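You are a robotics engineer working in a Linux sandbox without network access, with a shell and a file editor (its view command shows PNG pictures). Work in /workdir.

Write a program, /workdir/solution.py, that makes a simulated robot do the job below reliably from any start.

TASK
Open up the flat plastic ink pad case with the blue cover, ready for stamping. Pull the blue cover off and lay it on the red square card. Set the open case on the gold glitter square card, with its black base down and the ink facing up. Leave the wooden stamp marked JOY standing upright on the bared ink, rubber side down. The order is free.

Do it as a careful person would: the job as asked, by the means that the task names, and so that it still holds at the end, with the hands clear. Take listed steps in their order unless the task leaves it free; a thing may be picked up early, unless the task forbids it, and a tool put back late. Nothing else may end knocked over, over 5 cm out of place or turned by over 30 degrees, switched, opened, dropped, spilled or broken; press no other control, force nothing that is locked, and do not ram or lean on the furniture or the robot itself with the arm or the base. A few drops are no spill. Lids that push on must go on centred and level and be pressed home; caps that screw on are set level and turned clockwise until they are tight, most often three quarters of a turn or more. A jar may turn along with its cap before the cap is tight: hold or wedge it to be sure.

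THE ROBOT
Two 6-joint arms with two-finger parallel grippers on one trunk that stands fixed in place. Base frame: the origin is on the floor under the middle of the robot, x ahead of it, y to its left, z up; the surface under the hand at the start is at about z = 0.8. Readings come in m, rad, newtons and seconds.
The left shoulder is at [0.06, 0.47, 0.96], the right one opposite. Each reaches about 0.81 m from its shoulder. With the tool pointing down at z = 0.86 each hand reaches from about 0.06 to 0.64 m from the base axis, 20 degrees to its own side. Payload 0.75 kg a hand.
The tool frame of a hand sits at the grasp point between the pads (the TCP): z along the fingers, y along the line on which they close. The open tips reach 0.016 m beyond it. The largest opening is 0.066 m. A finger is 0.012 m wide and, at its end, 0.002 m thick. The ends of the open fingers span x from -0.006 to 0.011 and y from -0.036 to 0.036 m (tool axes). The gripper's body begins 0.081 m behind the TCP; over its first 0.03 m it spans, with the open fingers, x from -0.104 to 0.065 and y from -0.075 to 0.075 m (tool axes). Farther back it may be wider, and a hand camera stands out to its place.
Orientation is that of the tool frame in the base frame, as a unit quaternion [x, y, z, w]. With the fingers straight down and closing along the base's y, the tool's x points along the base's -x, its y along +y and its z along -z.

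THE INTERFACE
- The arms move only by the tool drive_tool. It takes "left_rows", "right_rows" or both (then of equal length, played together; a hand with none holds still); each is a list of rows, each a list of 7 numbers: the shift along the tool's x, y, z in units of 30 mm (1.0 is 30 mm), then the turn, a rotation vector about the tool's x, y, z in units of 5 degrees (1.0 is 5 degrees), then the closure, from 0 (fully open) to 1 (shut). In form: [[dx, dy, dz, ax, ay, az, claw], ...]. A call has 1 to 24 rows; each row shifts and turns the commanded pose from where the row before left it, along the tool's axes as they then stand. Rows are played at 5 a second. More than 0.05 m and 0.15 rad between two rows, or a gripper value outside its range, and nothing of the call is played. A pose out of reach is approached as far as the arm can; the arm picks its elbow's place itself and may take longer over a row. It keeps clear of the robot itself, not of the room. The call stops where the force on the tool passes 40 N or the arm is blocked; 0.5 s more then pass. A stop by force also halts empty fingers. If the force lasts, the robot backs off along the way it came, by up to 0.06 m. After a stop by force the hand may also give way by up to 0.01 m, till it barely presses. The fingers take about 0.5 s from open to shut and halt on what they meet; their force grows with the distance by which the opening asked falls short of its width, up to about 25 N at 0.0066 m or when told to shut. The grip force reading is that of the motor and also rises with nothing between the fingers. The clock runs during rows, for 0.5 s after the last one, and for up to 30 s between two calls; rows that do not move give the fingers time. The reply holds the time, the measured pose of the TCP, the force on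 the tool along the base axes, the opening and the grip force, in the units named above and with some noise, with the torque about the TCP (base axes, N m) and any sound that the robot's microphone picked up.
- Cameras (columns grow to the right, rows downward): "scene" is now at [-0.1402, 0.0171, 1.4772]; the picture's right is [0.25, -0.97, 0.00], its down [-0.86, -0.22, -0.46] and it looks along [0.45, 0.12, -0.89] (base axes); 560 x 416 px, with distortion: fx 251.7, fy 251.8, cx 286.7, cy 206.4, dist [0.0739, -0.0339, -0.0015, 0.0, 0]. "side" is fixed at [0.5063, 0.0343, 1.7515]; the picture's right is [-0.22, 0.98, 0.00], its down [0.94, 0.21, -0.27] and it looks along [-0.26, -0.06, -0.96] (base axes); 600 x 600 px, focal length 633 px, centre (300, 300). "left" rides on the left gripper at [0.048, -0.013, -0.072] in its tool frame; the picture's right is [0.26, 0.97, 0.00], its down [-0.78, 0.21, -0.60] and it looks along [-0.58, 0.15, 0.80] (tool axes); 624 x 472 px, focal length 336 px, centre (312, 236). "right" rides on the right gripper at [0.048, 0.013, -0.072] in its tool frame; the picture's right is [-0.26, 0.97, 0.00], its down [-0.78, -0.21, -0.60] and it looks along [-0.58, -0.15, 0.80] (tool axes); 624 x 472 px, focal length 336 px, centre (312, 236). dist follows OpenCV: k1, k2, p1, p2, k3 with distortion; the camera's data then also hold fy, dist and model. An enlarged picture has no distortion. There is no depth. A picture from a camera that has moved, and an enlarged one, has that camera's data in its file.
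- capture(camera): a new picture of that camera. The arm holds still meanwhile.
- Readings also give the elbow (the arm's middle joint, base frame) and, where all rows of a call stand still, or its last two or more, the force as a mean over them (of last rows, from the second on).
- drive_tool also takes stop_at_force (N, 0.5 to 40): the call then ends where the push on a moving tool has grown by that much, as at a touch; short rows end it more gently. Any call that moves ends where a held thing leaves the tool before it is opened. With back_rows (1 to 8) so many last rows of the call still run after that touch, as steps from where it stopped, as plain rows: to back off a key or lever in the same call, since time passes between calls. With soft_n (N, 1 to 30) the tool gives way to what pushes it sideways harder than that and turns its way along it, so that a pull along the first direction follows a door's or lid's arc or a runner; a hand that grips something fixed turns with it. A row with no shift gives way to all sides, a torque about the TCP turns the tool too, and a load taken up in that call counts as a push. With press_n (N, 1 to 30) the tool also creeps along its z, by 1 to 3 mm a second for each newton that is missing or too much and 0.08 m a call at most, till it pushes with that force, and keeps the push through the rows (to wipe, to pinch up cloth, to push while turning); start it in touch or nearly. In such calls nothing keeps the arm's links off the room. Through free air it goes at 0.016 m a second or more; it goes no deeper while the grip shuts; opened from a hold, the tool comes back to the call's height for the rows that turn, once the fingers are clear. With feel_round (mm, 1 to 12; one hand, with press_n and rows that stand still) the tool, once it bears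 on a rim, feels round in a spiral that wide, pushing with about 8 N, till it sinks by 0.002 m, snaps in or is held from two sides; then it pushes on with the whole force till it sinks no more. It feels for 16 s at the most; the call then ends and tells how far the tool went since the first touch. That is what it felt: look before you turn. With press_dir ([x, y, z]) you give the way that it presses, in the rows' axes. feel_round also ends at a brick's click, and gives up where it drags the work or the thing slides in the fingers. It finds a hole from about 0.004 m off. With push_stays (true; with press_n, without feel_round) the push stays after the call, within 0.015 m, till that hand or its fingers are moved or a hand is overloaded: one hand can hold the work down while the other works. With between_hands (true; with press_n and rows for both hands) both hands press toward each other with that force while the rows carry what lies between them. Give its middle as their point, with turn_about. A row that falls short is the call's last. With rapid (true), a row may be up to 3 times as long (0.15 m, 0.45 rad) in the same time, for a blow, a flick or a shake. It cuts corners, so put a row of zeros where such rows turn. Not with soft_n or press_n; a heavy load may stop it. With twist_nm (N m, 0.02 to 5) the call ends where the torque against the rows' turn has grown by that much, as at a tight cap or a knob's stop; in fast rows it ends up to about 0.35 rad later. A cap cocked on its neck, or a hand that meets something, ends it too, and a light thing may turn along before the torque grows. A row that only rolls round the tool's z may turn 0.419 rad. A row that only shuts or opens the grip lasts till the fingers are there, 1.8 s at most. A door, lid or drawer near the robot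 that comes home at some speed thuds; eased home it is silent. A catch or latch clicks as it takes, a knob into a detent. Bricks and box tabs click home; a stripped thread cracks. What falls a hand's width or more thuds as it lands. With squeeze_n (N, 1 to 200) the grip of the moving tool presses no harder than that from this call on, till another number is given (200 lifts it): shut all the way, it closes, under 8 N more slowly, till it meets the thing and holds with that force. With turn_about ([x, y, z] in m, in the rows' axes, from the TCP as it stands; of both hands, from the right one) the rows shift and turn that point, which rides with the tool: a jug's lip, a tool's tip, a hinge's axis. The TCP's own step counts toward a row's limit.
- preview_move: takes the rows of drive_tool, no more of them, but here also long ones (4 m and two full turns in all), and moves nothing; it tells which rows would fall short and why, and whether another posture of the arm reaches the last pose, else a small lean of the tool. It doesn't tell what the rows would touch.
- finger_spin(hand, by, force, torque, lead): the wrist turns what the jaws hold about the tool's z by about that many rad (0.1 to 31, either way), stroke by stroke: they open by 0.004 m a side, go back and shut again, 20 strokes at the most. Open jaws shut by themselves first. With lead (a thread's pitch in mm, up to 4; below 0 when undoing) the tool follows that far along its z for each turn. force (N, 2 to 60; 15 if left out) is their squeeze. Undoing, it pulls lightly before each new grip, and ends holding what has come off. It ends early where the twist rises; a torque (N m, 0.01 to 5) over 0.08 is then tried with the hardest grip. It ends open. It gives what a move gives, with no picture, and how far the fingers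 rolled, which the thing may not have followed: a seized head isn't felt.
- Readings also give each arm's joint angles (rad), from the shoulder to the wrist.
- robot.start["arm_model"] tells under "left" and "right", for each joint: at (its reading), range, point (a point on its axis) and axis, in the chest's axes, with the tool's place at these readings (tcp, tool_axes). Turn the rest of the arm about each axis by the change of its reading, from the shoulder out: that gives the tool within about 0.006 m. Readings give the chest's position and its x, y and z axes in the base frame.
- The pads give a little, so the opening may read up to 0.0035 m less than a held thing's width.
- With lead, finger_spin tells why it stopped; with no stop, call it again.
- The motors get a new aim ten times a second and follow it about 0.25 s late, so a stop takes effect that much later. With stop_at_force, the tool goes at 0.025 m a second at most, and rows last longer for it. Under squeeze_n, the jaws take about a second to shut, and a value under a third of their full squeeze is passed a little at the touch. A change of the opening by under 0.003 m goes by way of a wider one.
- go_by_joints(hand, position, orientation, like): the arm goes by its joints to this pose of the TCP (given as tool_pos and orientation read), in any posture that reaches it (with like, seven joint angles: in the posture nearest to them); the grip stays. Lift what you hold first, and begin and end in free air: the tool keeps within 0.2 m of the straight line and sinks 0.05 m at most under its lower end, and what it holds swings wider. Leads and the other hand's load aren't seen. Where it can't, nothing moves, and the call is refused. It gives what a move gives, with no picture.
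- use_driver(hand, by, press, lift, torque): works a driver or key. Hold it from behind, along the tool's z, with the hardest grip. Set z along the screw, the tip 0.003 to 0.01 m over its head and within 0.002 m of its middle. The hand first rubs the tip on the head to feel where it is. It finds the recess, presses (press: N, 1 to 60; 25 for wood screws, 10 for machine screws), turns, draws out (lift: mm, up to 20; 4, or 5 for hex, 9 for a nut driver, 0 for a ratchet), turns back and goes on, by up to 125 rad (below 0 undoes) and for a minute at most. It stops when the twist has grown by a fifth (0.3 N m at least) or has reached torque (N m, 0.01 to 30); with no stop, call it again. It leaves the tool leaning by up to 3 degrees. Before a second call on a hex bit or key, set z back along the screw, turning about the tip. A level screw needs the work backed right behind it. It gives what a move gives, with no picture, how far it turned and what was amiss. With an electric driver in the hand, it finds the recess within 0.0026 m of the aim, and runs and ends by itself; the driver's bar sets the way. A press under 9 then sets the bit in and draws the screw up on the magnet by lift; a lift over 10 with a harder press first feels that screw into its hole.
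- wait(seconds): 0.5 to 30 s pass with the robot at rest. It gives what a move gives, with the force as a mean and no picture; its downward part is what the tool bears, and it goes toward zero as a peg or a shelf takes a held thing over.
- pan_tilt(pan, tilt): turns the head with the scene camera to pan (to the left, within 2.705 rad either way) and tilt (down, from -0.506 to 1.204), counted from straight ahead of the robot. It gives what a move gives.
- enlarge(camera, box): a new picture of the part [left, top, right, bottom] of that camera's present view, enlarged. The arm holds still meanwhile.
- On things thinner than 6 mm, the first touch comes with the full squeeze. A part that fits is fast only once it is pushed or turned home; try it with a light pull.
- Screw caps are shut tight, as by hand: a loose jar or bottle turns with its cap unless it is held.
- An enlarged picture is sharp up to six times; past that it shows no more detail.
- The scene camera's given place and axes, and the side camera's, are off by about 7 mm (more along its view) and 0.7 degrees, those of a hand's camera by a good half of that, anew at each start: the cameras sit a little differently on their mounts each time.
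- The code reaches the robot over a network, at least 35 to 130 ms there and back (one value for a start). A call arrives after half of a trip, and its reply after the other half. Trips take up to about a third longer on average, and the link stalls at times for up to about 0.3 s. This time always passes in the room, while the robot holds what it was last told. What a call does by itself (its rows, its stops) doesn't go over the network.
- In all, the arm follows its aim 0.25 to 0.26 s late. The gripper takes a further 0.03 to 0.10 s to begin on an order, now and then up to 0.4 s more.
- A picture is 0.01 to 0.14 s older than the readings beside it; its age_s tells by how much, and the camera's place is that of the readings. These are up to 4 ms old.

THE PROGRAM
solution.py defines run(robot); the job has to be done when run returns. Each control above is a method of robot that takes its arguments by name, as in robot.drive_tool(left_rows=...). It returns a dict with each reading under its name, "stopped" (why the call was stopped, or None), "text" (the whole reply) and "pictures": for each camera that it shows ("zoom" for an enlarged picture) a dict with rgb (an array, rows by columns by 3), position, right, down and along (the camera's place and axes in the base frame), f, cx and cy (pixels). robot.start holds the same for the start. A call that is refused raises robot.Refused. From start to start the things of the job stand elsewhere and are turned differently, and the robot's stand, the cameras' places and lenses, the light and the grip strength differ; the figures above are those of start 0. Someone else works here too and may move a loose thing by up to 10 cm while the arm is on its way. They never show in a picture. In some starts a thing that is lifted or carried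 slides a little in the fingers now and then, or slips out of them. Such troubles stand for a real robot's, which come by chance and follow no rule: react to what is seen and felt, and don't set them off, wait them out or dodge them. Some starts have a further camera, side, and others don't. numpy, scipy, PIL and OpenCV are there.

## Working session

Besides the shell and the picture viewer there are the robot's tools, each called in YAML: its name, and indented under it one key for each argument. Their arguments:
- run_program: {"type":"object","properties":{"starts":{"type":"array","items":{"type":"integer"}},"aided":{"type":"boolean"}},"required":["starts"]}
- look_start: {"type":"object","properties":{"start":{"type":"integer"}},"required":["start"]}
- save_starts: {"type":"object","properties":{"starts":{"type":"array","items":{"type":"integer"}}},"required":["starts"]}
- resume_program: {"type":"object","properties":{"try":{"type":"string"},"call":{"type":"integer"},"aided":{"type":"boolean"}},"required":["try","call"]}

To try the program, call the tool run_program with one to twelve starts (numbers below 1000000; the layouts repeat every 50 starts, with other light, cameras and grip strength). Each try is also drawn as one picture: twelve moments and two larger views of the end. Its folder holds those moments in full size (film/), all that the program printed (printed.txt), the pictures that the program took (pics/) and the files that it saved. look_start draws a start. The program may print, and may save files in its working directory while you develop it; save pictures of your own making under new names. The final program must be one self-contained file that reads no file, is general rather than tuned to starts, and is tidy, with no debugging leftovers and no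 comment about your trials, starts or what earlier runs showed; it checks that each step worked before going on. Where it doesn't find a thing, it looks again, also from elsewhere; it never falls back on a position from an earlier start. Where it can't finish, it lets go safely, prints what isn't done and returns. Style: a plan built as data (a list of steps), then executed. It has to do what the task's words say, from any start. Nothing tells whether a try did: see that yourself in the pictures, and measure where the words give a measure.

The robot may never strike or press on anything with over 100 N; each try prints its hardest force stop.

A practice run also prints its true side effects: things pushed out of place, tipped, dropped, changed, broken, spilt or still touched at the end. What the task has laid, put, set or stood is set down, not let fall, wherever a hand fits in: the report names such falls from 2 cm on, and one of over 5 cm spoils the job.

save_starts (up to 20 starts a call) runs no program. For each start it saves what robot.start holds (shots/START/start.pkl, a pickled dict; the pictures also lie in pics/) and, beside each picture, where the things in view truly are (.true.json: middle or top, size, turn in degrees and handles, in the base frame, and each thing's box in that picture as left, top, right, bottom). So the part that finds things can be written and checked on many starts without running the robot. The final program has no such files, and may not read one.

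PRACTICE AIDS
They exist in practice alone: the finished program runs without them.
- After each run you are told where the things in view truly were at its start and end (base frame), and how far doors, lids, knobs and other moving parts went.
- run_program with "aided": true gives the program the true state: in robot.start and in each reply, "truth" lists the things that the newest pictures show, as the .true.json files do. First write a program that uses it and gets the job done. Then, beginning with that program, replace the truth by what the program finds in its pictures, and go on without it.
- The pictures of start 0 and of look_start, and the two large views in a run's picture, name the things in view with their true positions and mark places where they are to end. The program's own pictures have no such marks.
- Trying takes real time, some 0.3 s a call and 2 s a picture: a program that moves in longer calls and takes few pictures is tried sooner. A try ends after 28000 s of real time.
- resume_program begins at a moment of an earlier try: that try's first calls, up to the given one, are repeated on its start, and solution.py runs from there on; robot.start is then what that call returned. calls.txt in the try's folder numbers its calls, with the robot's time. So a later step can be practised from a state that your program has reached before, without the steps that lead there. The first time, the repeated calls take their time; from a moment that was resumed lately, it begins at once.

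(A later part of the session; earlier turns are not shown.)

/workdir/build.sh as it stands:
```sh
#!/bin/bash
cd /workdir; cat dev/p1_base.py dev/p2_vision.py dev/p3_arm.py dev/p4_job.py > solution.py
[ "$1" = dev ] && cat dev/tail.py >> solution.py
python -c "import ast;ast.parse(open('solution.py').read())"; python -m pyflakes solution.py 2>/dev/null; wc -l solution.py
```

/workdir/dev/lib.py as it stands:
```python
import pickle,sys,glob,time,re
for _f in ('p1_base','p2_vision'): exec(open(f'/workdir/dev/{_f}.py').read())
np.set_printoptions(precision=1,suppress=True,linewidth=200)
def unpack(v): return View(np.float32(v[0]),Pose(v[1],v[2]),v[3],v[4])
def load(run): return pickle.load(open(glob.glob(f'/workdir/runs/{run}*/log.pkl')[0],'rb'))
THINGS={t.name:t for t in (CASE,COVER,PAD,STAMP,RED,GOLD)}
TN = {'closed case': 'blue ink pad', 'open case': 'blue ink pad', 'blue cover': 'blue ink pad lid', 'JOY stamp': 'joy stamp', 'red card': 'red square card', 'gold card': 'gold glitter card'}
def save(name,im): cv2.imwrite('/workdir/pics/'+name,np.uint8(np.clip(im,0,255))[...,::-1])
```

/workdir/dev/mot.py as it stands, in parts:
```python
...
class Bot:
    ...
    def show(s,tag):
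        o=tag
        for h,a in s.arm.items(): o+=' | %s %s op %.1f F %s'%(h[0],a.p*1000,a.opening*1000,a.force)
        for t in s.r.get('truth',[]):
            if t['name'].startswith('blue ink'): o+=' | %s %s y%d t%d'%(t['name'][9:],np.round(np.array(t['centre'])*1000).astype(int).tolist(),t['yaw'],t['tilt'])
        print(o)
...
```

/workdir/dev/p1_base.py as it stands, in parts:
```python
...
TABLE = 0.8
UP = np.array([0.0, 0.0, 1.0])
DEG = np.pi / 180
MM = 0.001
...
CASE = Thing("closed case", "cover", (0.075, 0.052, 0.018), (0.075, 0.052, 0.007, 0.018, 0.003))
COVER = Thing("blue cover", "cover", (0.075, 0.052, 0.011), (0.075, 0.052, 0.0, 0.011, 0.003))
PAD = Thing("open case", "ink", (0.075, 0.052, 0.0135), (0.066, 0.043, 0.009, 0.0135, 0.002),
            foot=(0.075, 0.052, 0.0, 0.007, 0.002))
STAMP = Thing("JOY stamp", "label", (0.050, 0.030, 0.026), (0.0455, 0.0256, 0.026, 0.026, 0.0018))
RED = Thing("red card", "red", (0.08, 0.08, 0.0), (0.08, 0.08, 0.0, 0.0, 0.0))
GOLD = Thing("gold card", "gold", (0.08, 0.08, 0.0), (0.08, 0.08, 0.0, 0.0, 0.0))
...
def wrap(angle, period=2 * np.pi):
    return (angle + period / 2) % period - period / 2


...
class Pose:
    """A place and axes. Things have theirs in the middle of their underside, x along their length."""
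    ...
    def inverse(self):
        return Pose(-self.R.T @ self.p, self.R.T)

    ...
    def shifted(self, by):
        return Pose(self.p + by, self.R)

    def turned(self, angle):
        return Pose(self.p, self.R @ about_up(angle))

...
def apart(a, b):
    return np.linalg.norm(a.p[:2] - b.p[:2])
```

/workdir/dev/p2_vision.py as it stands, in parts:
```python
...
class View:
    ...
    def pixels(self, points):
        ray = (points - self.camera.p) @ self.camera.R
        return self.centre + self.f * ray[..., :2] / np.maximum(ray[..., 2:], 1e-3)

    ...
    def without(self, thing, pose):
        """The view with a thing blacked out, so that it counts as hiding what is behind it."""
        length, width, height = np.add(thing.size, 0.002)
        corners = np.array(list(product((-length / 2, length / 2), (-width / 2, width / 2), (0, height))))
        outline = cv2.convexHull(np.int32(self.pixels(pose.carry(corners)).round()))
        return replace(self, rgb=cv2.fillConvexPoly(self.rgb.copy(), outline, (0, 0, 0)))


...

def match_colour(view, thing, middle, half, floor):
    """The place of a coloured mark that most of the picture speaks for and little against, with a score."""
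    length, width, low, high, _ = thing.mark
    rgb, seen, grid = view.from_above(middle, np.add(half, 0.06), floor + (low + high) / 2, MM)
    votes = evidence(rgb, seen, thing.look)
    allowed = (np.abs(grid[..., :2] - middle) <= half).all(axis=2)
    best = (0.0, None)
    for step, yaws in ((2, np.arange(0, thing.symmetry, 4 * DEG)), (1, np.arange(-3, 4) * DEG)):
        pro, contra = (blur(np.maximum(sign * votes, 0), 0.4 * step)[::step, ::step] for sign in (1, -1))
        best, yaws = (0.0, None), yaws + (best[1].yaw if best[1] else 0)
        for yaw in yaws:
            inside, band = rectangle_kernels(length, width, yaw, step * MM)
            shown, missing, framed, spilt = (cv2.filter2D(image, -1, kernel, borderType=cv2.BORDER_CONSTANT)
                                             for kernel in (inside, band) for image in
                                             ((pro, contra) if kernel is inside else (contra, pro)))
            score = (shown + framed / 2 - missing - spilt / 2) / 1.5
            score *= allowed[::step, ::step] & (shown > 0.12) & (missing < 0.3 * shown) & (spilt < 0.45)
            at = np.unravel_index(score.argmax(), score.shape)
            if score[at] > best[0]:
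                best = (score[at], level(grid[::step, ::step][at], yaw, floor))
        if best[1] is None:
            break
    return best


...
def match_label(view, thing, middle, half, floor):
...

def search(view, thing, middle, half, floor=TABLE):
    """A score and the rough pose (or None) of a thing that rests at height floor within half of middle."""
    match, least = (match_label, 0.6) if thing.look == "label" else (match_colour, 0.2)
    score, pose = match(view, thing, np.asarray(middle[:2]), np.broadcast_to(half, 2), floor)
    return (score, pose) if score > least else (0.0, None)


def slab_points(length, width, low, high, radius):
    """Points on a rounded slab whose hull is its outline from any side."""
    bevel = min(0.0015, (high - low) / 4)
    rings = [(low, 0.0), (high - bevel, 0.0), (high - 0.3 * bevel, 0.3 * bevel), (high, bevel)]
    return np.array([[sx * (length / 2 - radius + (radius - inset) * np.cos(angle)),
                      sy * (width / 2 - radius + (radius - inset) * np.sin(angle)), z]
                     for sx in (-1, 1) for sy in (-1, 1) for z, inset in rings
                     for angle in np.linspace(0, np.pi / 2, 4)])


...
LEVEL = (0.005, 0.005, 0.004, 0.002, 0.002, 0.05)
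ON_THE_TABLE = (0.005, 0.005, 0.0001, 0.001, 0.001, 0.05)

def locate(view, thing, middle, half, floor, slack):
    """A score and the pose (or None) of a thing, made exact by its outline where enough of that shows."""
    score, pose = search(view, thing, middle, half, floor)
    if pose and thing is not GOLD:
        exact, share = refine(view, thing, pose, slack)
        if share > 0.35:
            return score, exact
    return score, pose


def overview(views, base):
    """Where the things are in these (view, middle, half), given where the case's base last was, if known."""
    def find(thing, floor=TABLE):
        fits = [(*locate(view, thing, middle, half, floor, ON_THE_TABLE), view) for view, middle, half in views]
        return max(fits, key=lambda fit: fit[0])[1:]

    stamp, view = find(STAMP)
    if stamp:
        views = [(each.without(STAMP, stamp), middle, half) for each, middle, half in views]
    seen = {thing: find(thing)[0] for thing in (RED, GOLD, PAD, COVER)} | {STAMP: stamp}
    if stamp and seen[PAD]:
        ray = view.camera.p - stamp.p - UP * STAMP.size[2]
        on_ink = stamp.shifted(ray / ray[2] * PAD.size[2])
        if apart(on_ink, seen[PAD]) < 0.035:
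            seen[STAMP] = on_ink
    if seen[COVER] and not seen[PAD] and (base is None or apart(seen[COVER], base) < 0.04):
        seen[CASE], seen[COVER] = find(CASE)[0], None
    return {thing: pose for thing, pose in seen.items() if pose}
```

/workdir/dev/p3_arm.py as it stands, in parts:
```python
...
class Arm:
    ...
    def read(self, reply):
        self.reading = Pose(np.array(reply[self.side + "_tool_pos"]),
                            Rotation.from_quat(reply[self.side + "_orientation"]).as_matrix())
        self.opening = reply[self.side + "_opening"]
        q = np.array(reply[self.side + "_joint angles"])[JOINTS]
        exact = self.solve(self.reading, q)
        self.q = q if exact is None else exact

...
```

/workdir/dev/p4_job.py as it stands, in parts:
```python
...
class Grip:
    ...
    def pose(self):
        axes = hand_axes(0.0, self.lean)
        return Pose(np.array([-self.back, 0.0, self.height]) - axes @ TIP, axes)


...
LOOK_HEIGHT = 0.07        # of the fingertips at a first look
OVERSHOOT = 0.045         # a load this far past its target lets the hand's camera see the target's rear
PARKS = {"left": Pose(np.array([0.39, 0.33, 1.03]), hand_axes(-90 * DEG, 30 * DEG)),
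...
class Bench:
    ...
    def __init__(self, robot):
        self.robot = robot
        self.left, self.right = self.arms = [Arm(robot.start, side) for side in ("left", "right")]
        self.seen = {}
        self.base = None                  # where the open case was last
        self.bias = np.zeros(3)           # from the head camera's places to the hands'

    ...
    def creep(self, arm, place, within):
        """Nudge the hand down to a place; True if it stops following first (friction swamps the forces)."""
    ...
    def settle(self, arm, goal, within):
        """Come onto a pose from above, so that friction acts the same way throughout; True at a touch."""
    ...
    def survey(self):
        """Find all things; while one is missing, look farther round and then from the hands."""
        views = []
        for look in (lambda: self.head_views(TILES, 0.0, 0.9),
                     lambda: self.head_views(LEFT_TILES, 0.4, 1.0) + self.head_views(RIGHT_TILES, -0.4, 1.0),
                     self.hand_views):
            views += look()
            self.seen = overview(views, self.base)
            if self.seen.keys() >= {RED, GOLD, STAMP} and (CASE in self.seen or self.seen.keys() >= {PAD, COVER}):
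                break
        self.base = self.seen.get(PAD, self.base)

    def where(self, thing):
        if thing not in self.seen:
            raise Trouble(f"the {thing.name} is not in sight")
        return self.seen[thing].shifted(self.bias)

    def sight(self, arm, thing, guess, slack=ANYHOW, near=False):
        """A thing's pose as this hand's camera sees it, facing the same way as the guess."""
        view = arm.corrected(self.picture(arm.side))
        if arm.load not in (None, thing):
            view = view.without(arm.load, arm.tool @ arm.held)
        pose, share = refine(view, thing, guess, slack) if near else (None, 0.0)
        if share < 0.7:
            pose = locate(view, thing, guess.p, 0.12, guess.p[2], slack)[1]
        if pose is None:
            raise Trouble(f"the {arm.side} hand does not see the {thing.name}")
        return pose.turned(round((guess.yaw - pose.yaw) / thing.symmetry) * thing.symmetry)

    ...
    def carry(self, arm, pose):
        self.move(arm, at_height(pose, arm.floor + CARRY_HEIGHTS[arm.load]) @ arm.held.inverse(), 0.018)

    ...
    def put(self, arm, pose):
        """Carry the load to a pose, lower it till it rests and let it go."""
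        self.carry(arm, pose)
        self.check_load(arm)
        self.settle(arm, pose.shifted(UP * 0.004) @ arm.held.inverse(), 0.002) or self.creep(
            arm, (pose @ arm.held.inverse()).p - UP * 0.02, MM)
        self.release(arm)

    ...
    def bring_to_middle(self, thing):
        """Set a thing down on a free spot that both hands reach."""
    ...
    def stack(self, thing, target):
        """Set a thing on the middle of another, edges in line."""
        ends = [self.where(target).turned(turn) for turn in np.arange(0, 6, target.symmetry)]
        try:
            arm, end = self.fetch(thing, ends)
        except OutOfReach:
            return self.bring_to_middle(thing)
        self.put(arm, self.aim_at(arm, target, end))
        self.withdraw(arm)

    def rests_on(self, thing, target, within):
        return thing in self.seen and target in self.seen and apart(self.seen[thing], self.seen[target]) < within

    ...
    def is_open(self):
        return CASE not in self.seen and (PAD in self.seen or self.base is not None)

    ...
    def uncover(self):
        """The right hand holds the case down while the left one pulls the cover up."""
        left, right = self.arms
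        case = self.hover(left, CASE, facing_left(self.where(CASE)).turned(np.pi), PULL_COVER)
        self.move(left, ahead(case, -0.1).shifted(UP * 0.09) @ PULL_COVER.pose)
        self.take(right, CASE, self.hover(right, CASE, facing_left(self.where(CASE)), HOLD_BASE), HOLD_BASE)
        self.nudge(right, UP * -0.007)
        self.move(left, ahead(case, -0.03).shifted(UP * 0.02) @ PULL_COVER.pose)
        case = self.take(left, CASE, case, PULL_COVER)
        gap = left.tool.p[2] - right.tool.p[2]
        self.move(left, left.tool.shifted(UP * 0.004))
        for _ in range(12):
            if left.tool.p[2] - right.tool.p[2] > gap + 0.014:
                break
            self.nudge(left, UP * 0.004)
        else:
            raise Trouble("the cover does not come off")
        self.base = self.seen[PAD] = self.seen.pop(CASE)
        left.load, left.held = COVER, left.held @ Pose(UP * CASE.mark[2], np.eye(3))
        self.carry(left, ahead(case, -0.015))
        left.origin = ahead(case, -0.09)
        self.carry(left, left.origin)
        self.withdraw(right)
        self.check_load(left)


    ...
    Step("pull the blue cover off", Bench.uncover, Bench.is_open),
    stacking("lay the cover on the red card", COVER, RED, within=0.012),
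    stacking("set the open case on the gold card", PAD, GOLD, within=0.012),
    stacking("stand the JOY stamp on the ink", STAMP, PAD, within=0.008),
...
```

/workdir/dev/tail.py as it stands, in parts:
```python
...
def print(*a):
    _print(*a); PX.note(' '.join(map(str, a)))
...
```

```bash
cd /workdir; grep -v "rows ->" runs/015_start6/trace.txt | cut -c1-200 | sed -n '30,200p' | grep -v "HEAD red\|HEAD blue"; echo; grep -v "rows ->" runs/015_start1/trace.txt | cut -c1-200 | sed -n '28,200p' | grep -v "HEAD red\|HEAD blue"
cat > dev/show.py <<'E'
import sys; sys.path.insert(0,'/workdir/dev')
from lib import *
# show.py cols run:n ...
cols=int(sys.argv[1]); ims=[]; cache={}
for a in sys.argv[2:]:
    run,n=a.split(':'); L=cache.setdefault(run,load(run))
    for e in L:
        if e[0]=='hand' and e[1]==int(n):
            v=unpack(e[2]); t=THINGS[e[3]]; im=np.ascontiguousarray(np.uint8(v.rgb))
            model=np.vstack([slab_points(*s) for s in (t.mark,t.foot) if s])
            for p,c in ((e[4],(255,0,255)),(e[6],(0,255,0))):
                if p is not None: cv2.polylines(im,[cv2.convexHull(np.int32(v.pixels(Pose(*p).carry(model))*16))],True,c,1,cv2.LINE_AA,4)
            cv2.putText(im,a,(5,20),0,0.6,(255,255,0),2); ims.append(im)
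while len(ims)%cols: ims.append(ims[0]*0)
save('m.png',np.vstack([np.hstack(ims[i:i+cols]) for i in range(0,len(ims),cols)]))
E
```

```text
 95 HEAD JOY stamp [ 304.2 -225.9  800. ] yaw 101.4 tilt [-0.  0.] | true [307, -222, 813] y103 t0
 95 Step: set the open case on the gold card
 97 SEE r open case [357.4  22.3 803.1] yaw 88.9 tilt [-0.7 -0.4] | off [-1.1 -0.2  3.1] | true [355, 22, 807] y-91 t0
 99 SEE r open case [358.4  22.  803.1] yaw 88.7 tilt [0.3 0.2] | off [2.  0.2 0.1] | true [355, 22, 807] y-91 t0
104 SEE r open case [359.4  22.1 803.2] yaw 88.6 tilt [0.1 0.2] | off [ 0.8 -0.1  0. ] | true [355, 22, 807] y-91 t0
107 SEE r open case [360.3  19.9 834.4] yaw 88.6 tilt [-0.4  0.4] | off [1.  0.7 0.2] | true [357, 20, 838] y-91 t1
109 SEE r gold card [ 296.3 -105.7  803.2] yaw 126.0 tilt [0. 0.] | off [-1.  3.  0.] | true [295, -109, 800] y-54 t0
111 SEE r open case [ 296.3 -107.   837.2] yaw 126.2 tilt [-0.3  0.1] | off [ 0.3 -0.5 -0.3] | true [293, -109, 840] y-53 t2
126 HEAD gold card [ 292. -112.  800.] yaw 36.0 tilt [0. 0.] | true [294, -109, 800] y-54 t0
126 HEAD open case [ 290.2 -111.9  800. ] yaw 126.2 tilt [-0.  0.] | true [292, -109, 807] y-54 t0
126 HEAD JOY stamp [ 304.2 -225.9  800. ] yaw 101.4 tilt [-0.  0.] | true [307, -222, 813] y103 t0
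126 Step: stand the JOY stamp on the ink
128 SEE r JOY stamp [ 307.5 -219.   802.2] yaw 102.5 tilt [ 1.8 -1.9] | off [1.1 4.3 2.2] | true [307, -222, 813] y103 t0
131 SEE r JOY stamp [ 310.8 -221.2  801.7] yaw 101.0 tilt [-0.1  0.1] | off [ 0.4  0.6 -0.2] | true [307, -222, 813] y103 t0
134 SEE r JOY stamp [ 310.5 -221.1  801.1] yaw 100.9 tilt [-0.3  0.8] | off [-0.2  0.1 -0.6] | true [307, -222, 813] y103 t0
137 SEE r JOY stamp [ 309.3 -221.3  831.7] yaw 101.5 tilt [0.8 1.7] | off [-1.3 -0.7  0.5] | true [307, -222, 843] y103 t1
139 SEE r open case [ 309.8 -113.4  799.4] yaw -145.7 tilt [-0. -0.] | off [17.4 -4.  -1.8] | true [292, -109, 807] y-54 t0
141 SEE r open case None | off None | true [292, -109, 807] y-54 t0
141 Trouble: the right hand does not see the open case
144 SEE r JOY stamp [ 311.  -221.3  828.2] yaw 100.7 tilt [-0.1  0.1] | off [-0.2  0.  -0.5] | true [308, -222, 839] y102 t3
160 HEAD gold card [ 292. -112.  800.] yaw 36.0 tilt [0. 0.] | true [294, -109, 800] y-54 t0
160 HEAD open case [ 289.8 -111.4  800. ] yaw 126.2 tilt [-0.  0.] | true [292, -109, 807] y-54 t0
160 HEAD JOY stamp [ 304.7 -223.8  800. ] yaw 103.5 tilt [-0. -0.] | true [307, -220, 813] y103 t0
160 Step: stand the JOY stamp on the ink
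162 SEE r JOY stamp [ 310.1 -218.   801.7] yaw 101.8 tilt [ 0.5 -1.2] | off [-0.7  1.7  1.7] | true [307, -220, 813] y103 t0
165 SEE r JOY stamp [ 311.2 -219.4  801.7] yaw 103.1 tilt [-0.3  0.2] | off [0.6 0.4 0.1] | true [307, -220, 813] y103 t0
168 SEE r JOY stamp [ 310.8 -219.   801.5] yaw 103.1 tilt [-0.3  1. ] | off [-0.2  0.2 -0.2] | true [307, -220, 813] y103 t0
171 SEE r JOY stamp [ 308.7 -219.9  831.4] yaw 103.2 tilt [1.1 1.7] | off [-2.4 -1.2  0.1] | true [307, -221, 842] y103 t0
173 SEE r open case [ 310.6 -112.1  799.6] yaw -143.9 tilt [-0. -0.] | off [14.7 -4.7 -2. ] | true [292, -109, 807] y-54 t0
175 SEE r open case None | off None | true [292, -109, 807] y-54 t0
175 Trouble: the right hand does not see the open case
178 SEE r JOY stamp [ 311.5 -218.7  829.2] yaw 103.1 tilt [-0.4 -0.1] | off [-0.1  0.2 -0.3] | true [308, -220, 840] y103 t3
194 HEAD gold card [ 292. -112.  800.] yaw 36.0 tilt [0. 0.] | true [294, -109, 800] y-54 t0
194 HEAD open case [ 289.9 -111.6  800. ] yaw 126.3 tilt [-0.  0.] | true [292, -109, 807] y-54 t0
194 HEAD JOY stamp [ 305.2 -221.6  800. ] yaw 103.6 tilt [-0. -0.] | true [308, -218, 813] y104 t0
194 Step: stand the JOY stamp on the ink
196 SEE r JOY stamp [ 310.3 -216.1  802. ] yaw 103.8 tilt [ 0.8 -0.9] | off [-0.8  1.5  2. ] | true [308, -218, 813] y104 t0
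199 SEE r JOY stamp [ 311.7 -217.1  801.7] yaw 103.3 tilt [-0.5 -0. ] | off [ 0.2  0.2 -0.2] | true [308, -218, 813] y104 t0
203 SEE r JOY stamp [ 311.4 -217.1  801.6] yaw 103.2 tilt [-0.2  1. ] | off [ 0.1  0.  -0.1] | true [308, -218, 813] y104 t0
206 SEE r JOY stamp [ 309.1 -218.2  831.4] yaw 103.7 tilt [0.8 1.7] | off [-1.9 -1.   0.4] | true [307, -219, 842] y104 t1
208 SEE r open case [ 307.9 -112.5  801.7] yaw 37.0 tilt [0. 0.] | off [12. -5.  0.] | true [292, -109, 807] y-54 t0
212 SEE r open case [ 293.9 -110.5  801.7] yaw 125.0 tilt [0. 0.] | off [-14.   2.   0.] | true [292, -109, 807] y-54 t0
216 SEE r open case [ 307.9 -112.5  801.7] yaw 37.0 tilt [0. 0.] | off [14. -2.  0.] | true [292, -109, 807] y-54 t0
220 SEE r open case [ 293.9 -111.5  801.7] yaw 125.0 tilt [0. 0.] | off [-14.   1.   0.] | true [292, -109, 807] y-54 t0
220 Trouble: the open case can't be made out behind the JOY stamp
225 SEE r JOY stamp [ 311.5 -215.7  828.1] yaw 103.8 tilt [0.2 0.1] | off [-0.2  0.  -0.9] | true [309, -217, 839] y104 t2
248 HEAD gold card [ 292. -112.  800.] yaw 36.0 tilt [0. 0.] | true [294, -109, 800] y-54 t0
248 HEAD open case [ 289.8 -111.4  800. ] yaw 126.4 tilt [0. 0.] | true [292, -109, 807] y-54 t0
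248 HEAD JOY stamp [ 306.4 -219.8  800. ] yaw 103.5 tilt [-0. -0.] | true [309, -216, 813] y103 t0
248 Step: stand the JOY stamp on the ink
250 SEE r JOY stamp [ 311.4 -214.   802.2] yaw 103.4 tilt [ 0.8 -1. ] | off [-1.3  1.5  2.2] | true [309, -216, 813] y103 t0
253 SEE r JOY stamp [ 313.2 -214.9  801.7] yaw 103.2 tilt [-1.2 -0.4] | off [ 0.6  0.6 -0.3] | true [309, -216, 813] y103 t0
256 SEE r JOY stamp [ 312.3 -215.3  801.5] yaw 103.1 tilt [0.3 1.2] | off [ 0.2  0.  -0.3] | true [309, -216, 813] y103 t0
259 SEE r JOY stamp [ 310.2 -216.4  830.5] yaw 103.7 tilt [0.8 1.5] | off [-2.3 -1.7 -0. ] | true [308, -217, 841] y104 t1
261 SEE r open case [ 308.1 -113.1  801.6] yaw 37.0 tilt [0. 0.] | off [12. -6.  0.] | true [292, -109, 807] y-54 t0
265 SEE r open case [ 294.1 -112.1  801.6] yaw 125.0 tilt [0. 0.] | off [-14.   1.   0.] | true [292, -109, 807] y-54 t0
269 SEE r open case [ 308.1 -113.1  801.6] yaw 37.0 tilt [0. 0.] | off [14. -1.  0.] | true [292, -109, 807] y-54 t0
273 SEE r open case [ 293.1 -112.1  801.6] yaw 125.0 tilt [0. 0.] | off [-15.   1.   0.] | true [292, -109, 807] y-54 t0
273 Trouble: the open case can't be made out behind the JOY stamp
278 SEE r JOY stamp [ 313.1 -213.9  828.8] yaw 103.7 tilt [ 0.4 -0.2] | off [-0.   0.1 -0.4] | true [310, -215, 840] y104 t3
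294 HEAD gold card [ 292. -112.  800.] yaw 36.0 tilt [0. 0.] | true [294, -109, 800] y-54 t0
294 HEAD open case [ 289.8 -111.4  800. ] yaw 126.3 tilt [0. 0.] | true [292, -109, 807] y-54 t0
294 HEAD JOY stamp [ 306.5 -217.   800. ] yaw 103.7 tilt [-0. -0.] | true [309, -213, 813] y104 t0
294 Not done: stand the JOY stamp on the ink
294 RESULT blue ink pad lid [ 2. -3.  6.] yaw 0 tilt 0
294 RESULT blue ink pad [-2.  0.  7.] yaw 0 tilt 0
294 RESULT joy stamp [  17. -104.    6.] yaw -22 tilt 0

107 HEAD gold card [402. -50. 800.] yaw 49.0 tilt [0. 0.] | true [389, -75, 800] y138 t0
107 HEAD open case [350.9  69.9 800. ] yaw 90.3 tilt [0. 0.] | true [340, 43, 807] y-90 t0
107 HEAD JOY stamp [301.5 -85.  800. ] yaw 112.7 tilt [-0.  0.] | true [291, -108, 813] y112 t0
107 Step: set the open case on the gold card
109 SEE r open case [336.8  44.8 801.8] yaw 91.5 tilt [1.3 0.4] | off [1.1 1.2 1.8] | true [340, 43, 807] y-90 t0
112 SEE r open case [339.6  44.6 802.1] yaw 90.1 tilt [ 0.  -0.4] | off [ 0.8 -0.6  0.2] | true [340, 43, 807] y-90 t0
117 SEE r open case [340.   44.3 802.3] yaw 90.0 tilt [ 0.1 -0.1] | off [ 0.3 -0.1  0.2] | true [340, 43, 807] y-90 t0
120 SEE r open case [339.8  41.  831.8] yaw 90.1 tilt [0.4 0.7] | off [-1.  -0.4  0.2] | true [340, 40, 836] y-90 t1
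122 SEE r gold card None | off None | true [389, -75, 800] y138 t0
122 Trouble: the right hand does not see the gold card
124 SEE r open case [340.5  44.4 835.5] yaw 89.9 tilt [-0.2  0.4] | off [ 0.   0.2 -0.2] | true [341, 44, 840] y-90 t1
139 HEAD gold card [402. -50. 800.] yaw 49.0 tilt [0. 0.] | true [389, -75, 800] y138 t0
139 HEAD open case [352.3  70.  800. ] yaw 90.0 tilt [ 0. -0.] | true [341, 43, 807] y-90 t0
139 HEAD JOY stamp [301.5 -85.  800. ] yaw 112.7 tilt [-0.  0.] | true [291, -108, 813] y112 t0
139 Step: set the open case on the gold card
141 SEE r open case [390.8  37.6 801.8] yaw 84.9 tilt [0.8 1.1] | off [50.6 -7.7  1.8] | true [397, 35, 807] y-96 t0
143 SEE r open case [417.8  33.3 802. ] yaw 80.7 tilt [ 0.5 -0.1] | off [27.  -4.3  2. ] | true [419, 32, 807] y-100 t0
147 SEE r open case [418.2  32.7 802.1] yaw 80.6 tilt [-0.9  0.3] | off [-0.2 -0.4 -0.2] | true [419, 32, 807] y-100 t0
152 SEE r open case [418.2  32.8 802. ] yaw 80.5 tilt [ 0.3 -0. ] | off [ 0.6 -0.1 -0.2] | true [419, 32, 807] y-100 t0
155 SEE r open case [412.1  30.9 830.6] yaw 81.6 tilt [0.4 0.8] | off [-5.9  0.5  0. ] | true [413, 31, 835] y-99 t1
157 SEE r gold card None | off None | true [389, -75, 800] y138 t0
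157 Trouble: the right hand does not see the gold card
159 SEE r open case [416.8  32.6 834.3] yaw 80.7 tilt [-0.   0.2] | off [-0.1  0.2  0.1] | true [417, 32, 839] y-100 t0
173 HEAD gold card [402. -50. 800.] yaw 49.0 tilt [0. 0.] | true [389, -75, 800] y138 t0
173 HEAD open case [431.7  59.7 800. ] yaw 81.0 tilt [ 0. -0.] | true [419, 32, 807] y-100 t0
173 HEAD JOY stamp [301.5 -85.  800. ] yaw 112.7 tilt [-0.  0.] | true [291, -108, 813] y112 t0
173 Step: set the open case on the gold card
175 SEE r open case [421.3  31.9 803. ] yaw 80.2 tilt [-1.2 -0.5] | off [ 1.8 -3.   3. ] | true [419, 32, 807] y-100 t0
178 SEE r open case [420.7  31.  802.7] yaw 80.7 tilt [-0.3  0.3] | off [ 1.2 -0.3 -0.1] | true [419, 32, 807] y-100 t0
183 SEE r open case [420.8  31.1 802.7] yaw 80.7 tilt [0.3 0.2] | off [ 0.3 -0.1 -0.1] | true [419, 32, 807] y-100 t0
186 SEE r open case [416.8  30.3 834.2] yaw 81.1 tilt [0.3 0.5] | off [-4.4  1.1  0.5] | true [415, 31, 838] y-99 t1
188 SEE r gold card [388.9 -70.7 802.7] yaw 138.0 tilt [0. 0.] | off [-1.  4.  0.] | true [389, -75, 800] y138 t0
190 SEE r open case [387.6 -72.8 837.9] yaw 137.9 tilt [ 0.4 -0.2] | off [-0.4 -0.5 -0.1] | true [387, -74, 841] y-43 t3
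204 HEAD gold card [404. -47. 800.] yaw 49.0 tilt [0. 0.] | true [391, -73, 800] y138 t0
204 HEAD open case [401.1 -44.3 800. ] yaw 138.8 tilt [-0. -0.] | true [388, -70, 807] y-42 t0
204 HEAD JOY stamp [301.5 -85.  800. ] yaw 112.7 tilt [-0.  0.] | true [291, -108, 813] y112 t0
204 Step: stand the JOY stamp on the ink
207 SEE r JOY stamp [ 282.2 -108.2  797.8] yaw -66.4 tilt [0.4 0.3] | off [-7.2  5.2 -2.2] | true [291, -108, 813] y112 t0
211 SEE r JOY stamp [ 285.4 -107.5  796.9] yaw -67.4 tilt [ 0.4 -0.6] | off [ 2.6  0.2 -0.8] | true [291, -108, 813] y112 t0
215 SEE r JOY stamp [ 287.  -107.3  797.6] yaw -67.4 tilt [ 0.5 -0.5] | off [1.3 0.7 0.5] | true [291, -108, 813] y112 t0
218 SEE r JOY stamp [ 288.1 -109.5  823. ] yaw -67.9 tilt [-0.9 -0. ] | off [-0.1 -0.   0. ] | true [292, -110, 838] y112 t1
220 SEE r open case [383.1 -71.7 798.1] yaw -42.5 tilt [0. 0.] | off [-5.9  1.   0.5] | true [388, -70, 807] y-42 t0
222 SEE r JOY stamp [381.1 -73.6 823.5] yaw -42.7 tilt [0.3 1.1] | off [-0.3 -0.1  0.1] | true [384, -74, 839] y137 t1
240 HEAD gold card [404. -47. 800.] yaw 49.0 tilt [0. 0.] | true [391, -73, 800] y138 t0
240 HEAD open case [390.2 -39.5 800. ] yaw 50.2 tilt [-0. -0.] | true [389, -69, 807] y-42 t0
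240 HEAD JOY stamp [400.4 -43.5 813.5] yaw 139.2 tilt [-0.  0.] | true [388, -69, 827] y138 t0
240 Step: set the open case on the gold card
243 SEE r open case None | off None | true [389, -69, 807] y-42 t0
243 Trouble: the right hand does not see the open case
248 HEAD gold card [403. -46. 800.] yaw 50.0 tilt [0. 0.] | true [391, -73, 800] y138 t0
248 HEAD open case [390.3 -39.5 800. ] yaw 49.8 tilt [-0. -0.] | true [389, -69, 807] y-42 t0
248 HEAD JOY stamp [400.7 -43.8 813.5] yaw 139.4 tilt [-0.  0.] | true [388, -69, 827] y138 t0
248 Not done: set the open case on the gold card; stand the JOY stamp on the ink
248 RESULT blue ink pad lid [ 4. -3.  6.] yaw 1 tilt 0
248 RESULT blue ink pad [-2.  4.  7.] yaw 0 tilt 0
248 RESULT joy stamp [-1.  0. 20.] yaw 0 tilt 0
```

```bash
cd /workdir; python dev/show.py 3 015_start6:109 015_start6:139 015_start6:141 015_start6:212 015_start1:122 015_start1:157 015_start1:188 015_start1:220 015_start1:243
```

```text
(no output)
```

View /workdir/pics/m.png

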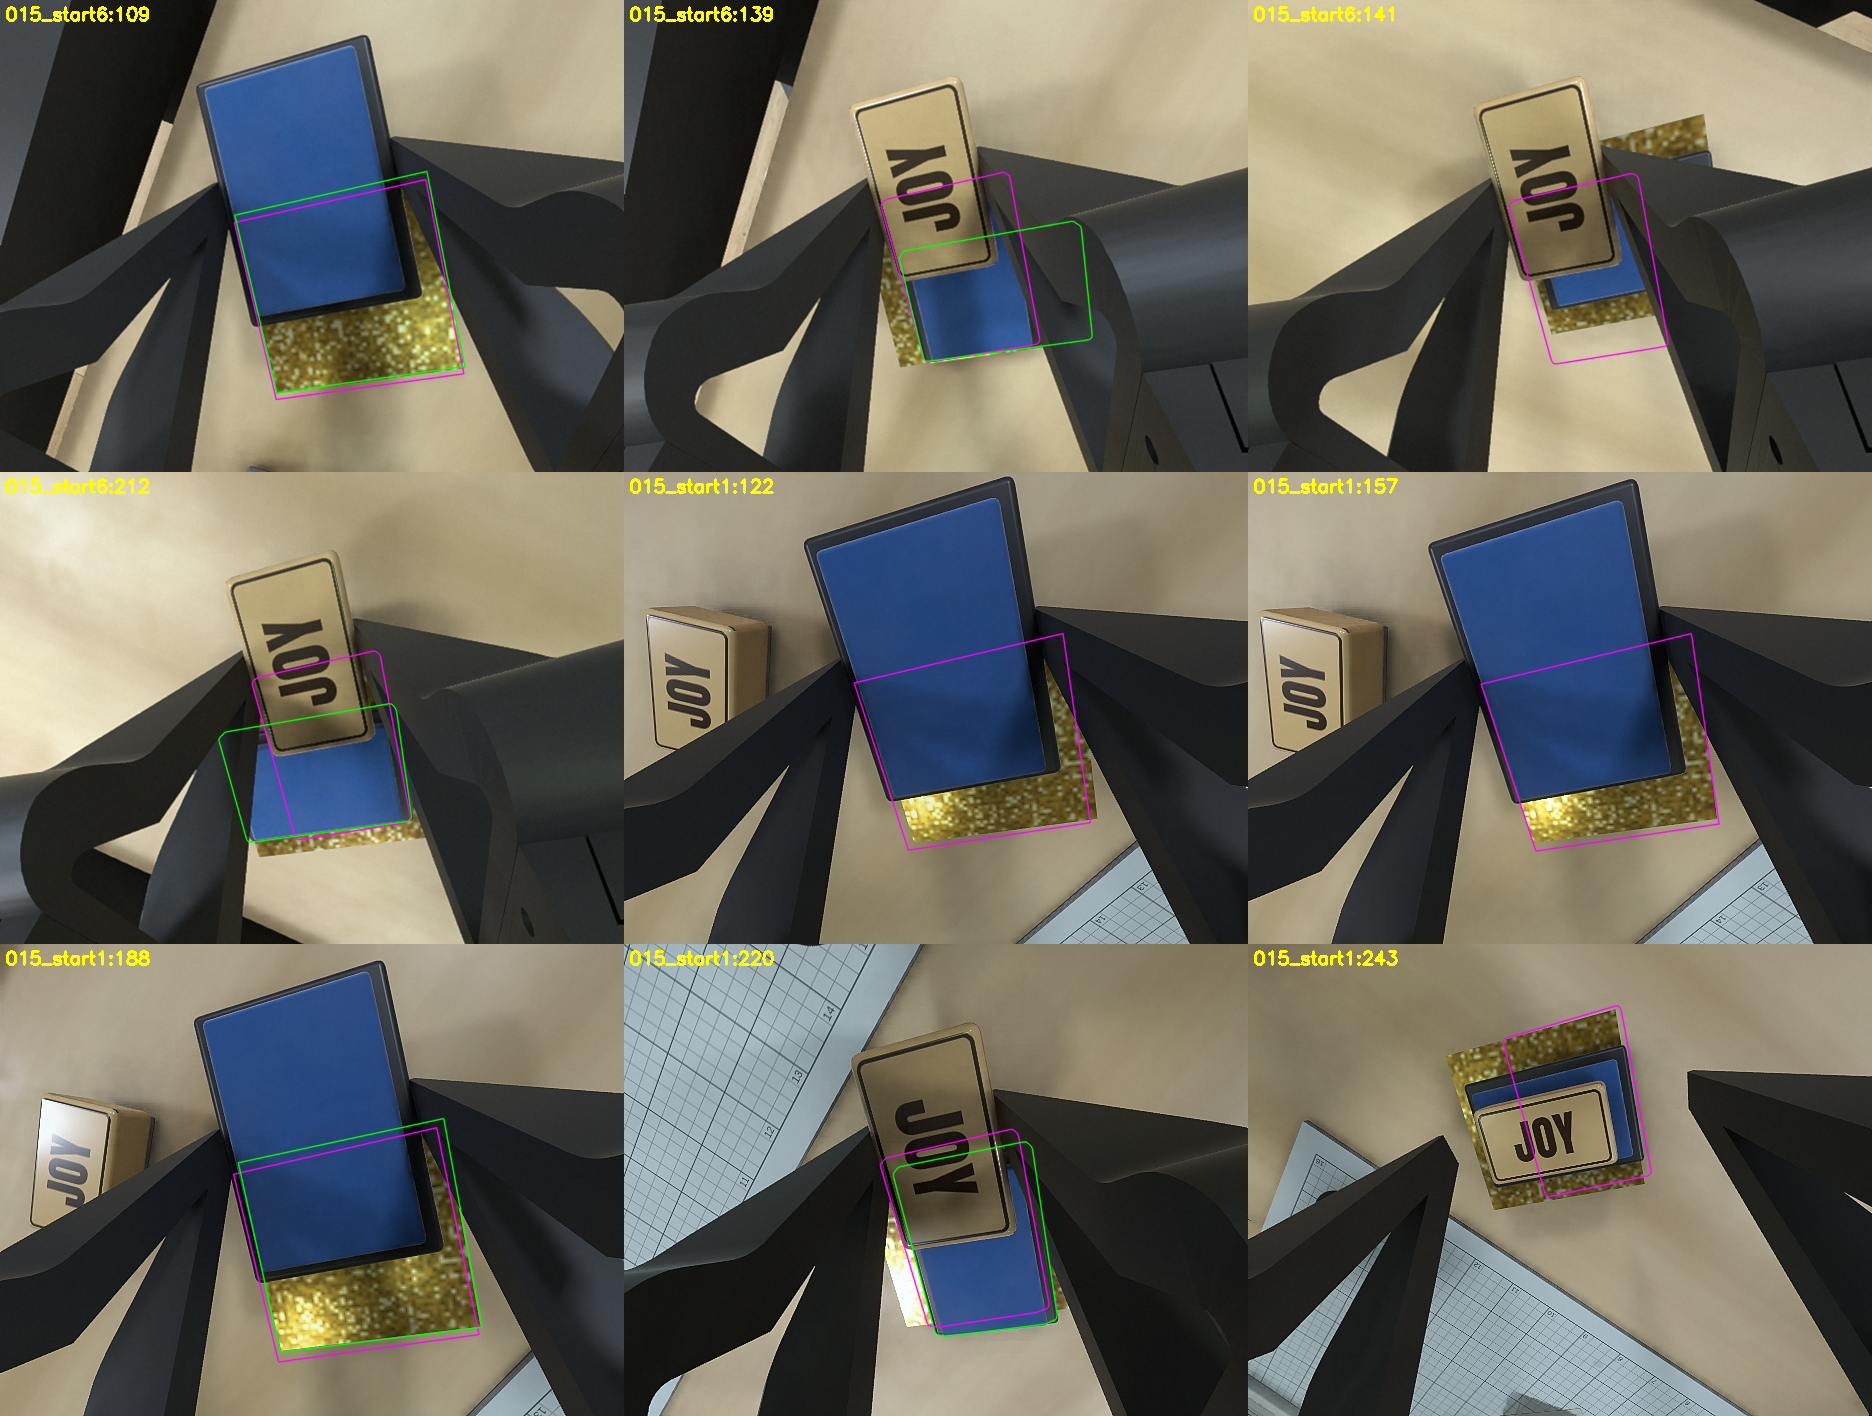

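```bash
cd /workdir; python - <<'E'
p='dev/p2_vision.py'; s=open(p).read()
def swap(a,b,new):
    global s
    i=s.index(a); j=s.index(b,i); s=s[:i]+new+s[j:]
def rep(a,b):
    global s
    assert s.count(a)==1,(a,s.count(a)); s=s.replace(a,b)
rep('''def match_colour(view, thing, middle, half, floor):
    """The place of a coloured mark that most of the picture speaks for and little against, with a score."""
''','''def match_colour(view, thing, middle, half, floor, expected):
    """The place of a coloured mark that most of the picture speaks for and little against, with a score.

    A mark that is partly hidden fits in several ways: of these, the one nearest the expected pose wins.
    """
''')
rep('''    best = (0.0, None)
    for step, yaws''','''    nearness = np.exp(-np.square((grid - expected.p)[..., :2] / 0.025).sum(axis=2)) if expected else 0 * votes
    best = (0.0, None)
    for step, yaws''')
rep('''            at = np.unravel_index''','''            if expected:
                score *= 1 + 0.3 * nearness[::step, ::step] * np.exp(-(wrap(yaw - expected.yaw, thing.symmetry) / 0.3) ** 2)
            at = np.unravel_index''')
swap('def search(','def slab_points','''def search(view, thing, middle, half, floor, expected):
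    """A score and the rough pose (or None) of a thing that rests at height floor within half of middle."""
    area = np.asarray(middle[:2]), np.broadcast_to(half, 2), floor
    if thing.look == "label":
        (score, pose), least = match_label(view, thing, *area), 0.6
    else:
        (score, pose), least = match_colour(view, thing, *area, expected), 0.2
    return (score, pose) if score > least else (0.0, None)


''')
rep("def locate(view, thing, middle, half, floor, slack):","def locate(view, thing, middle, half, floor, expected, slack):")
rep("search(view, thing, middle, half, floor)\n    if pose and","search(view, thing, middle, half, floor, expected)\n    if pose and")
swap('def overview(','    stamp, view =','''def overview(views, last):
    """Where the things are in these (view, middle, half), given where they were last."""
    def find(thing):
        fits = [(*locate(view, thing, middle, half, TABLE, last.get(thing), ON_THE_TABLE), view)
                for view, middle, half in views]
        return max(fits, key=lambda fit: fit[0])[1:]

''')
rep("(base is None or apart(seen[COVER], base) < 0.04)","(PAD not in last or apart(seen[COVER], last[PAD]) < 0.04)")
open(p,'w').write(s)

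p='dev/p4_job.py'; s=open(p).read()
rep("OVERSHOOT = 0.045         # a load this far past its target lets the hand's camera see the target's rear",
    "OVERSHOOT = 0.065         # a load this far past its target lets the hand's camera see most of the target")
rep('''        self.base = None                  # where the open case was last
''','''        self.last = {}                    # where each thing was last seen or put
''')
rep("overview(views, self.base)","overview(views, self.last)")
rep("        self.base = self.seen.get(PAD, self.base)\n","        self.last |= self.seen\n")
rep("locate(view, thing, guess.p, 0.12, guess.p[2], slack)","locate(view, thing, guess.p, 0.12, guess.p[2], guess, slack)")
rep("(PAD in self.seen or self.base is not None)","PAD in self.last")
rep("self.base = self.seen[PAD] = self.seen.pop(CASE)","self.last[PAD] = self.seen[PAD] = self.seen.pop(CASE)")
rep('''        self.settle(arm, pose.shifted(UP * 0.004) @ arm.held.inverse(), 0.002) or self.creep(
            arm, (pose @ arm.held.inverse()).p - UP * 0.02, MM)
''','''        goal = pose @ arm.held.inverse()
        if not self.settle(arm, goal.shifted(UP * 0.004), 0.002):
            self.creep(arm, goal.p - UP * 0.02, MM)
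        self.last[arm.load] = pose.shifted(-self.bias)
''')
rep('''        ends = [self.where(target).turned(turn) for turn in np.arange(0, 6, target.symmetry)]
''','''        ends = [self.where(target).turned(turn) for turn in np.arange(0, 6, target.symmetry)]
        for other in (STAMP, PAD, COVER):
            covers = self.rests_on(other, target, 0.06) or other is STAMP and self.rests_on(other, thing, 0.035)
            if covers and other not in (thing, target):
                return self.bring_to_middle(other)
''')
rep("COVER, RED, within=0.012","COVER, RED, within=0.015")
rep("PAD, GOLD, within=0.012","PAD, GOLD, within=0.015")
open(p,'w').write(s)
E
./build.sh dev
cat > dev/re.py <<'E'
import sys; sys.path.insert(0,'/workdir/dev')
from lib import *
def fmt(p): return p and '%s y%.0f' % (p.p * 1000, p.yaw / DEG)
for run in sys.argv[1:]:
  L=load(run); print(run); last={}
  for e in L:
    if e[0]=='hand' and e[5][0] and e[5][2]:
        v=unpack(e[2]); t=THINGS[e[3]]; g=Pose(*e[4]); ld=e[5][2]
        v=v.without(THINGS[ld[0]],Pose(ld[1],ld[2]))
        sc,p=locate(v,t,g.p,0.12,g.p[2],g,LEVEL)
        print(e[1],t.name,'%.2f'%sc,fmt(p),'guess',fmt(g),'was',e[6] and fmt(Pose(*e[6])))
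    if e[0]=='head':
        s=overview([(unpack(v),m,h) for v,m,h in e[2]],last); last|=s
        print(e[1],'HEAD',{t.name[:4]:fmt(p) for t,p in s.items() if t in(PAD,GOLD,STAMP)})
E
mv dev/re.py dev/redo.py; python dev/redo.py 015_start1 015_start6
```

```text
1041 solution.py
015_start1
11 HEAD {'gold': '[402. -50. 800.] y49', 'JOY ': '[301.5 -85.  800. ] y113'}
46 HEAD {'gold': '[402. -50. 800.] y49', 'JOY ': '[301.5 -85.  800. ] y113'}
88 red card 0.58 [365.7 190.1 800.4] y32 guess [361.2 191.7 798.2] y-58 was [365.7 190.1 800.4] y-58
107 HEAD {'gold': '[402. -50. 800.] y49', 'open': '[350.9  69.9 800. ] y90', 'JOY ': '[301.5 -85.  800. ] y113'}
122 gold card 0.25 [387.8 -70.3 802.3] y47 guess [386.8 -76.3 802.3] y139 was None
139 HEAD {'gold': '[402. -50. 800.] y49', 'open': '[352.3  70.  800. ] y90', 'JOY ': '[301.5 -85.  800. ] y113'}
157 gold card 0.25 [387.9 -70.7 802. ] y47 guess [389.9 -74.7 802. ] y139 was None
173 HEAD {'gold': '[402. -50. 800.] y49', 'open': '[431.7  59.7 800. ] y81', 'JOY ': '[301.5 -85.  800. ] y113'}
188 gold card 0.39 [388.9 -70.7 802.7] y48 guess [389.9 -74.7 802.7] y139 was [388.9 -70.7 802.7] y138
204 HEAD {'gold': '[404. -47. 800.] y49', 'open': '[401.1 -44.3 800. ] y139', 'JOY ': '[301.5 -85.  800. ] y113'}
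220 open case 0.66 [383.1 -71.7 798.1] y138 guess [389.  -72.7 797.6] y-41 was [383.1 -71.7 798.1] y-42
240 HEAD {'gold': '[404. -47. 800.] y49', 'open': '[401.8 -43.8 800. ] y139', 'JOY ': '[400.4 -43.5 813.5] y139'}
248 HEAD {'gold': '[403. -46. 800.] y50', 'open': '[401.8 -43.9 800. ] y138', 'JOY ': '[400.7 -43.8 813.5] y139'}
015_start6
11 HEAD {'gold': '[ 293. -112.  800.] y36', 'JOY ': '[ 304.2 -225.9  800. ] y101'}
39 HEAD {'gold': '[ 293. -112.  800.] y36', 'JOY ': '[ 304.2 -225.9  800. ] y101'}
76 red card 0.64 [388.6 194.2 800.6] y71 guess [389.  194.2 800.1] y-109 was [388.6 194.2 800.6] y-109
95 HEAD {'gold': '[ 293. -112.  800.] y36', 'open': '[354.2  19.2 800. ] y89', 'JOY ': '[ 304.2 -225.9  800. ] y101'}
109 gold card 0.40 [ 296.3 -105.7  803.2] y36 guess [ 297.3 -108.7  803.2] y126 was [ 296.3 -105.7  803.2] y126
126 HEAD {'gold': '[ 292. -112.  800.] y36', 'open': '[ 290.2 -111.9  800. ] y126', 'JOY ': '[ 304.2 -225.9  800. ] y101'}
139 open case 0.58 [ 295.  -116.7  790.6] y125 guess [ 292.4 -109.4  801.2] y126 was [ 309.8 -113.4  799.4] y-146
141 open case 0.00 None guess [ 309.8 -113.4  801.2] y-146 was None
160 HEAD {'gold': '[ 292. -112.  800.] y36', 'open': '[ 289.8 -111.4  800. ] y126', 'JOY ': '[ 304.7 -223.8  800. ] y103'}
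173 open case 0.58 [ 296.1 -116.6  790.1] y126 guess [ 295.9 -107.3  801.6] y126 was [ 310.6 -112.1  799.6] y-144
175 open case 0.00 None guess [ 310.6 -112.1  801.6] y-144 was None
194 HEAD {'gold': '[ 292. -112.  800.] y36', 'open': '[ 290.1 -111.8  800. ] y126', 'JOY ': '[ 305.2 -221.6  800. ] y104'}
208 open case 0.57 [ 294.9 -107.5  801.7] y125 guess [ 295.9 -107.5  801.7] y126 was [ 307.9 -112.5  801.7] y37
212 open case 0.58 [ 293.9 -110.5  801.7] y125 guess [ 307.9 -112.5  801.7] y37 was [ 293.9 -110.5  801.7] y125
216 open case 0.55 [ 294.9 -108.5  801.7] y125 guess [ 293.9 -110.5  801.7] y125 was [ 307.9 -112.5  801.7] y37
220 open case 0.61 [ 293.9 -111.5  801.7] y125 guess [ 307.9 -112.5  801.7] y37 was [ 293.9 -111.5  801.7] y125
248 HEAD {'gold': '[ 292. -112.  800.] y36', 'open': '[ 289.8 -111.4  800. ] y126', 'JOY ': '[ 306.4 -219.8  800. ] y103'}
261 open case 0.59 [ 294.1 -107.5  802.6] y126 guess [ 296.1 -107.1  801.6] y126 was [ 308.1 -113.1  801.6] y37
265 open case 0.62 [ 294.1 -112.1  801.6] y125 guess [ 308.1 -113.1  801.6] y37 was [ 294.1 -112.1  801.6] y125
269 open case 0.54 [ 294.1 -109.1  801.6] y126 guess [ 294.1 -112.1  801.6] y125 was [ 308.1 -113.1  801.6] y37
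273 open case 0.63 [ 293.1 -112.1  801.6] y125 guess [ 308.1 -113.1  801.6] y37 was [ 293.1 -112.1  801.6] y125
294 HEAD {'gold': '[ 292. -112.  800.] y36', 'open': '[ 289.8 -111.4  800. ] y126', 'JOY ': '[ 306.5 -217.   800. ] y104'}
```

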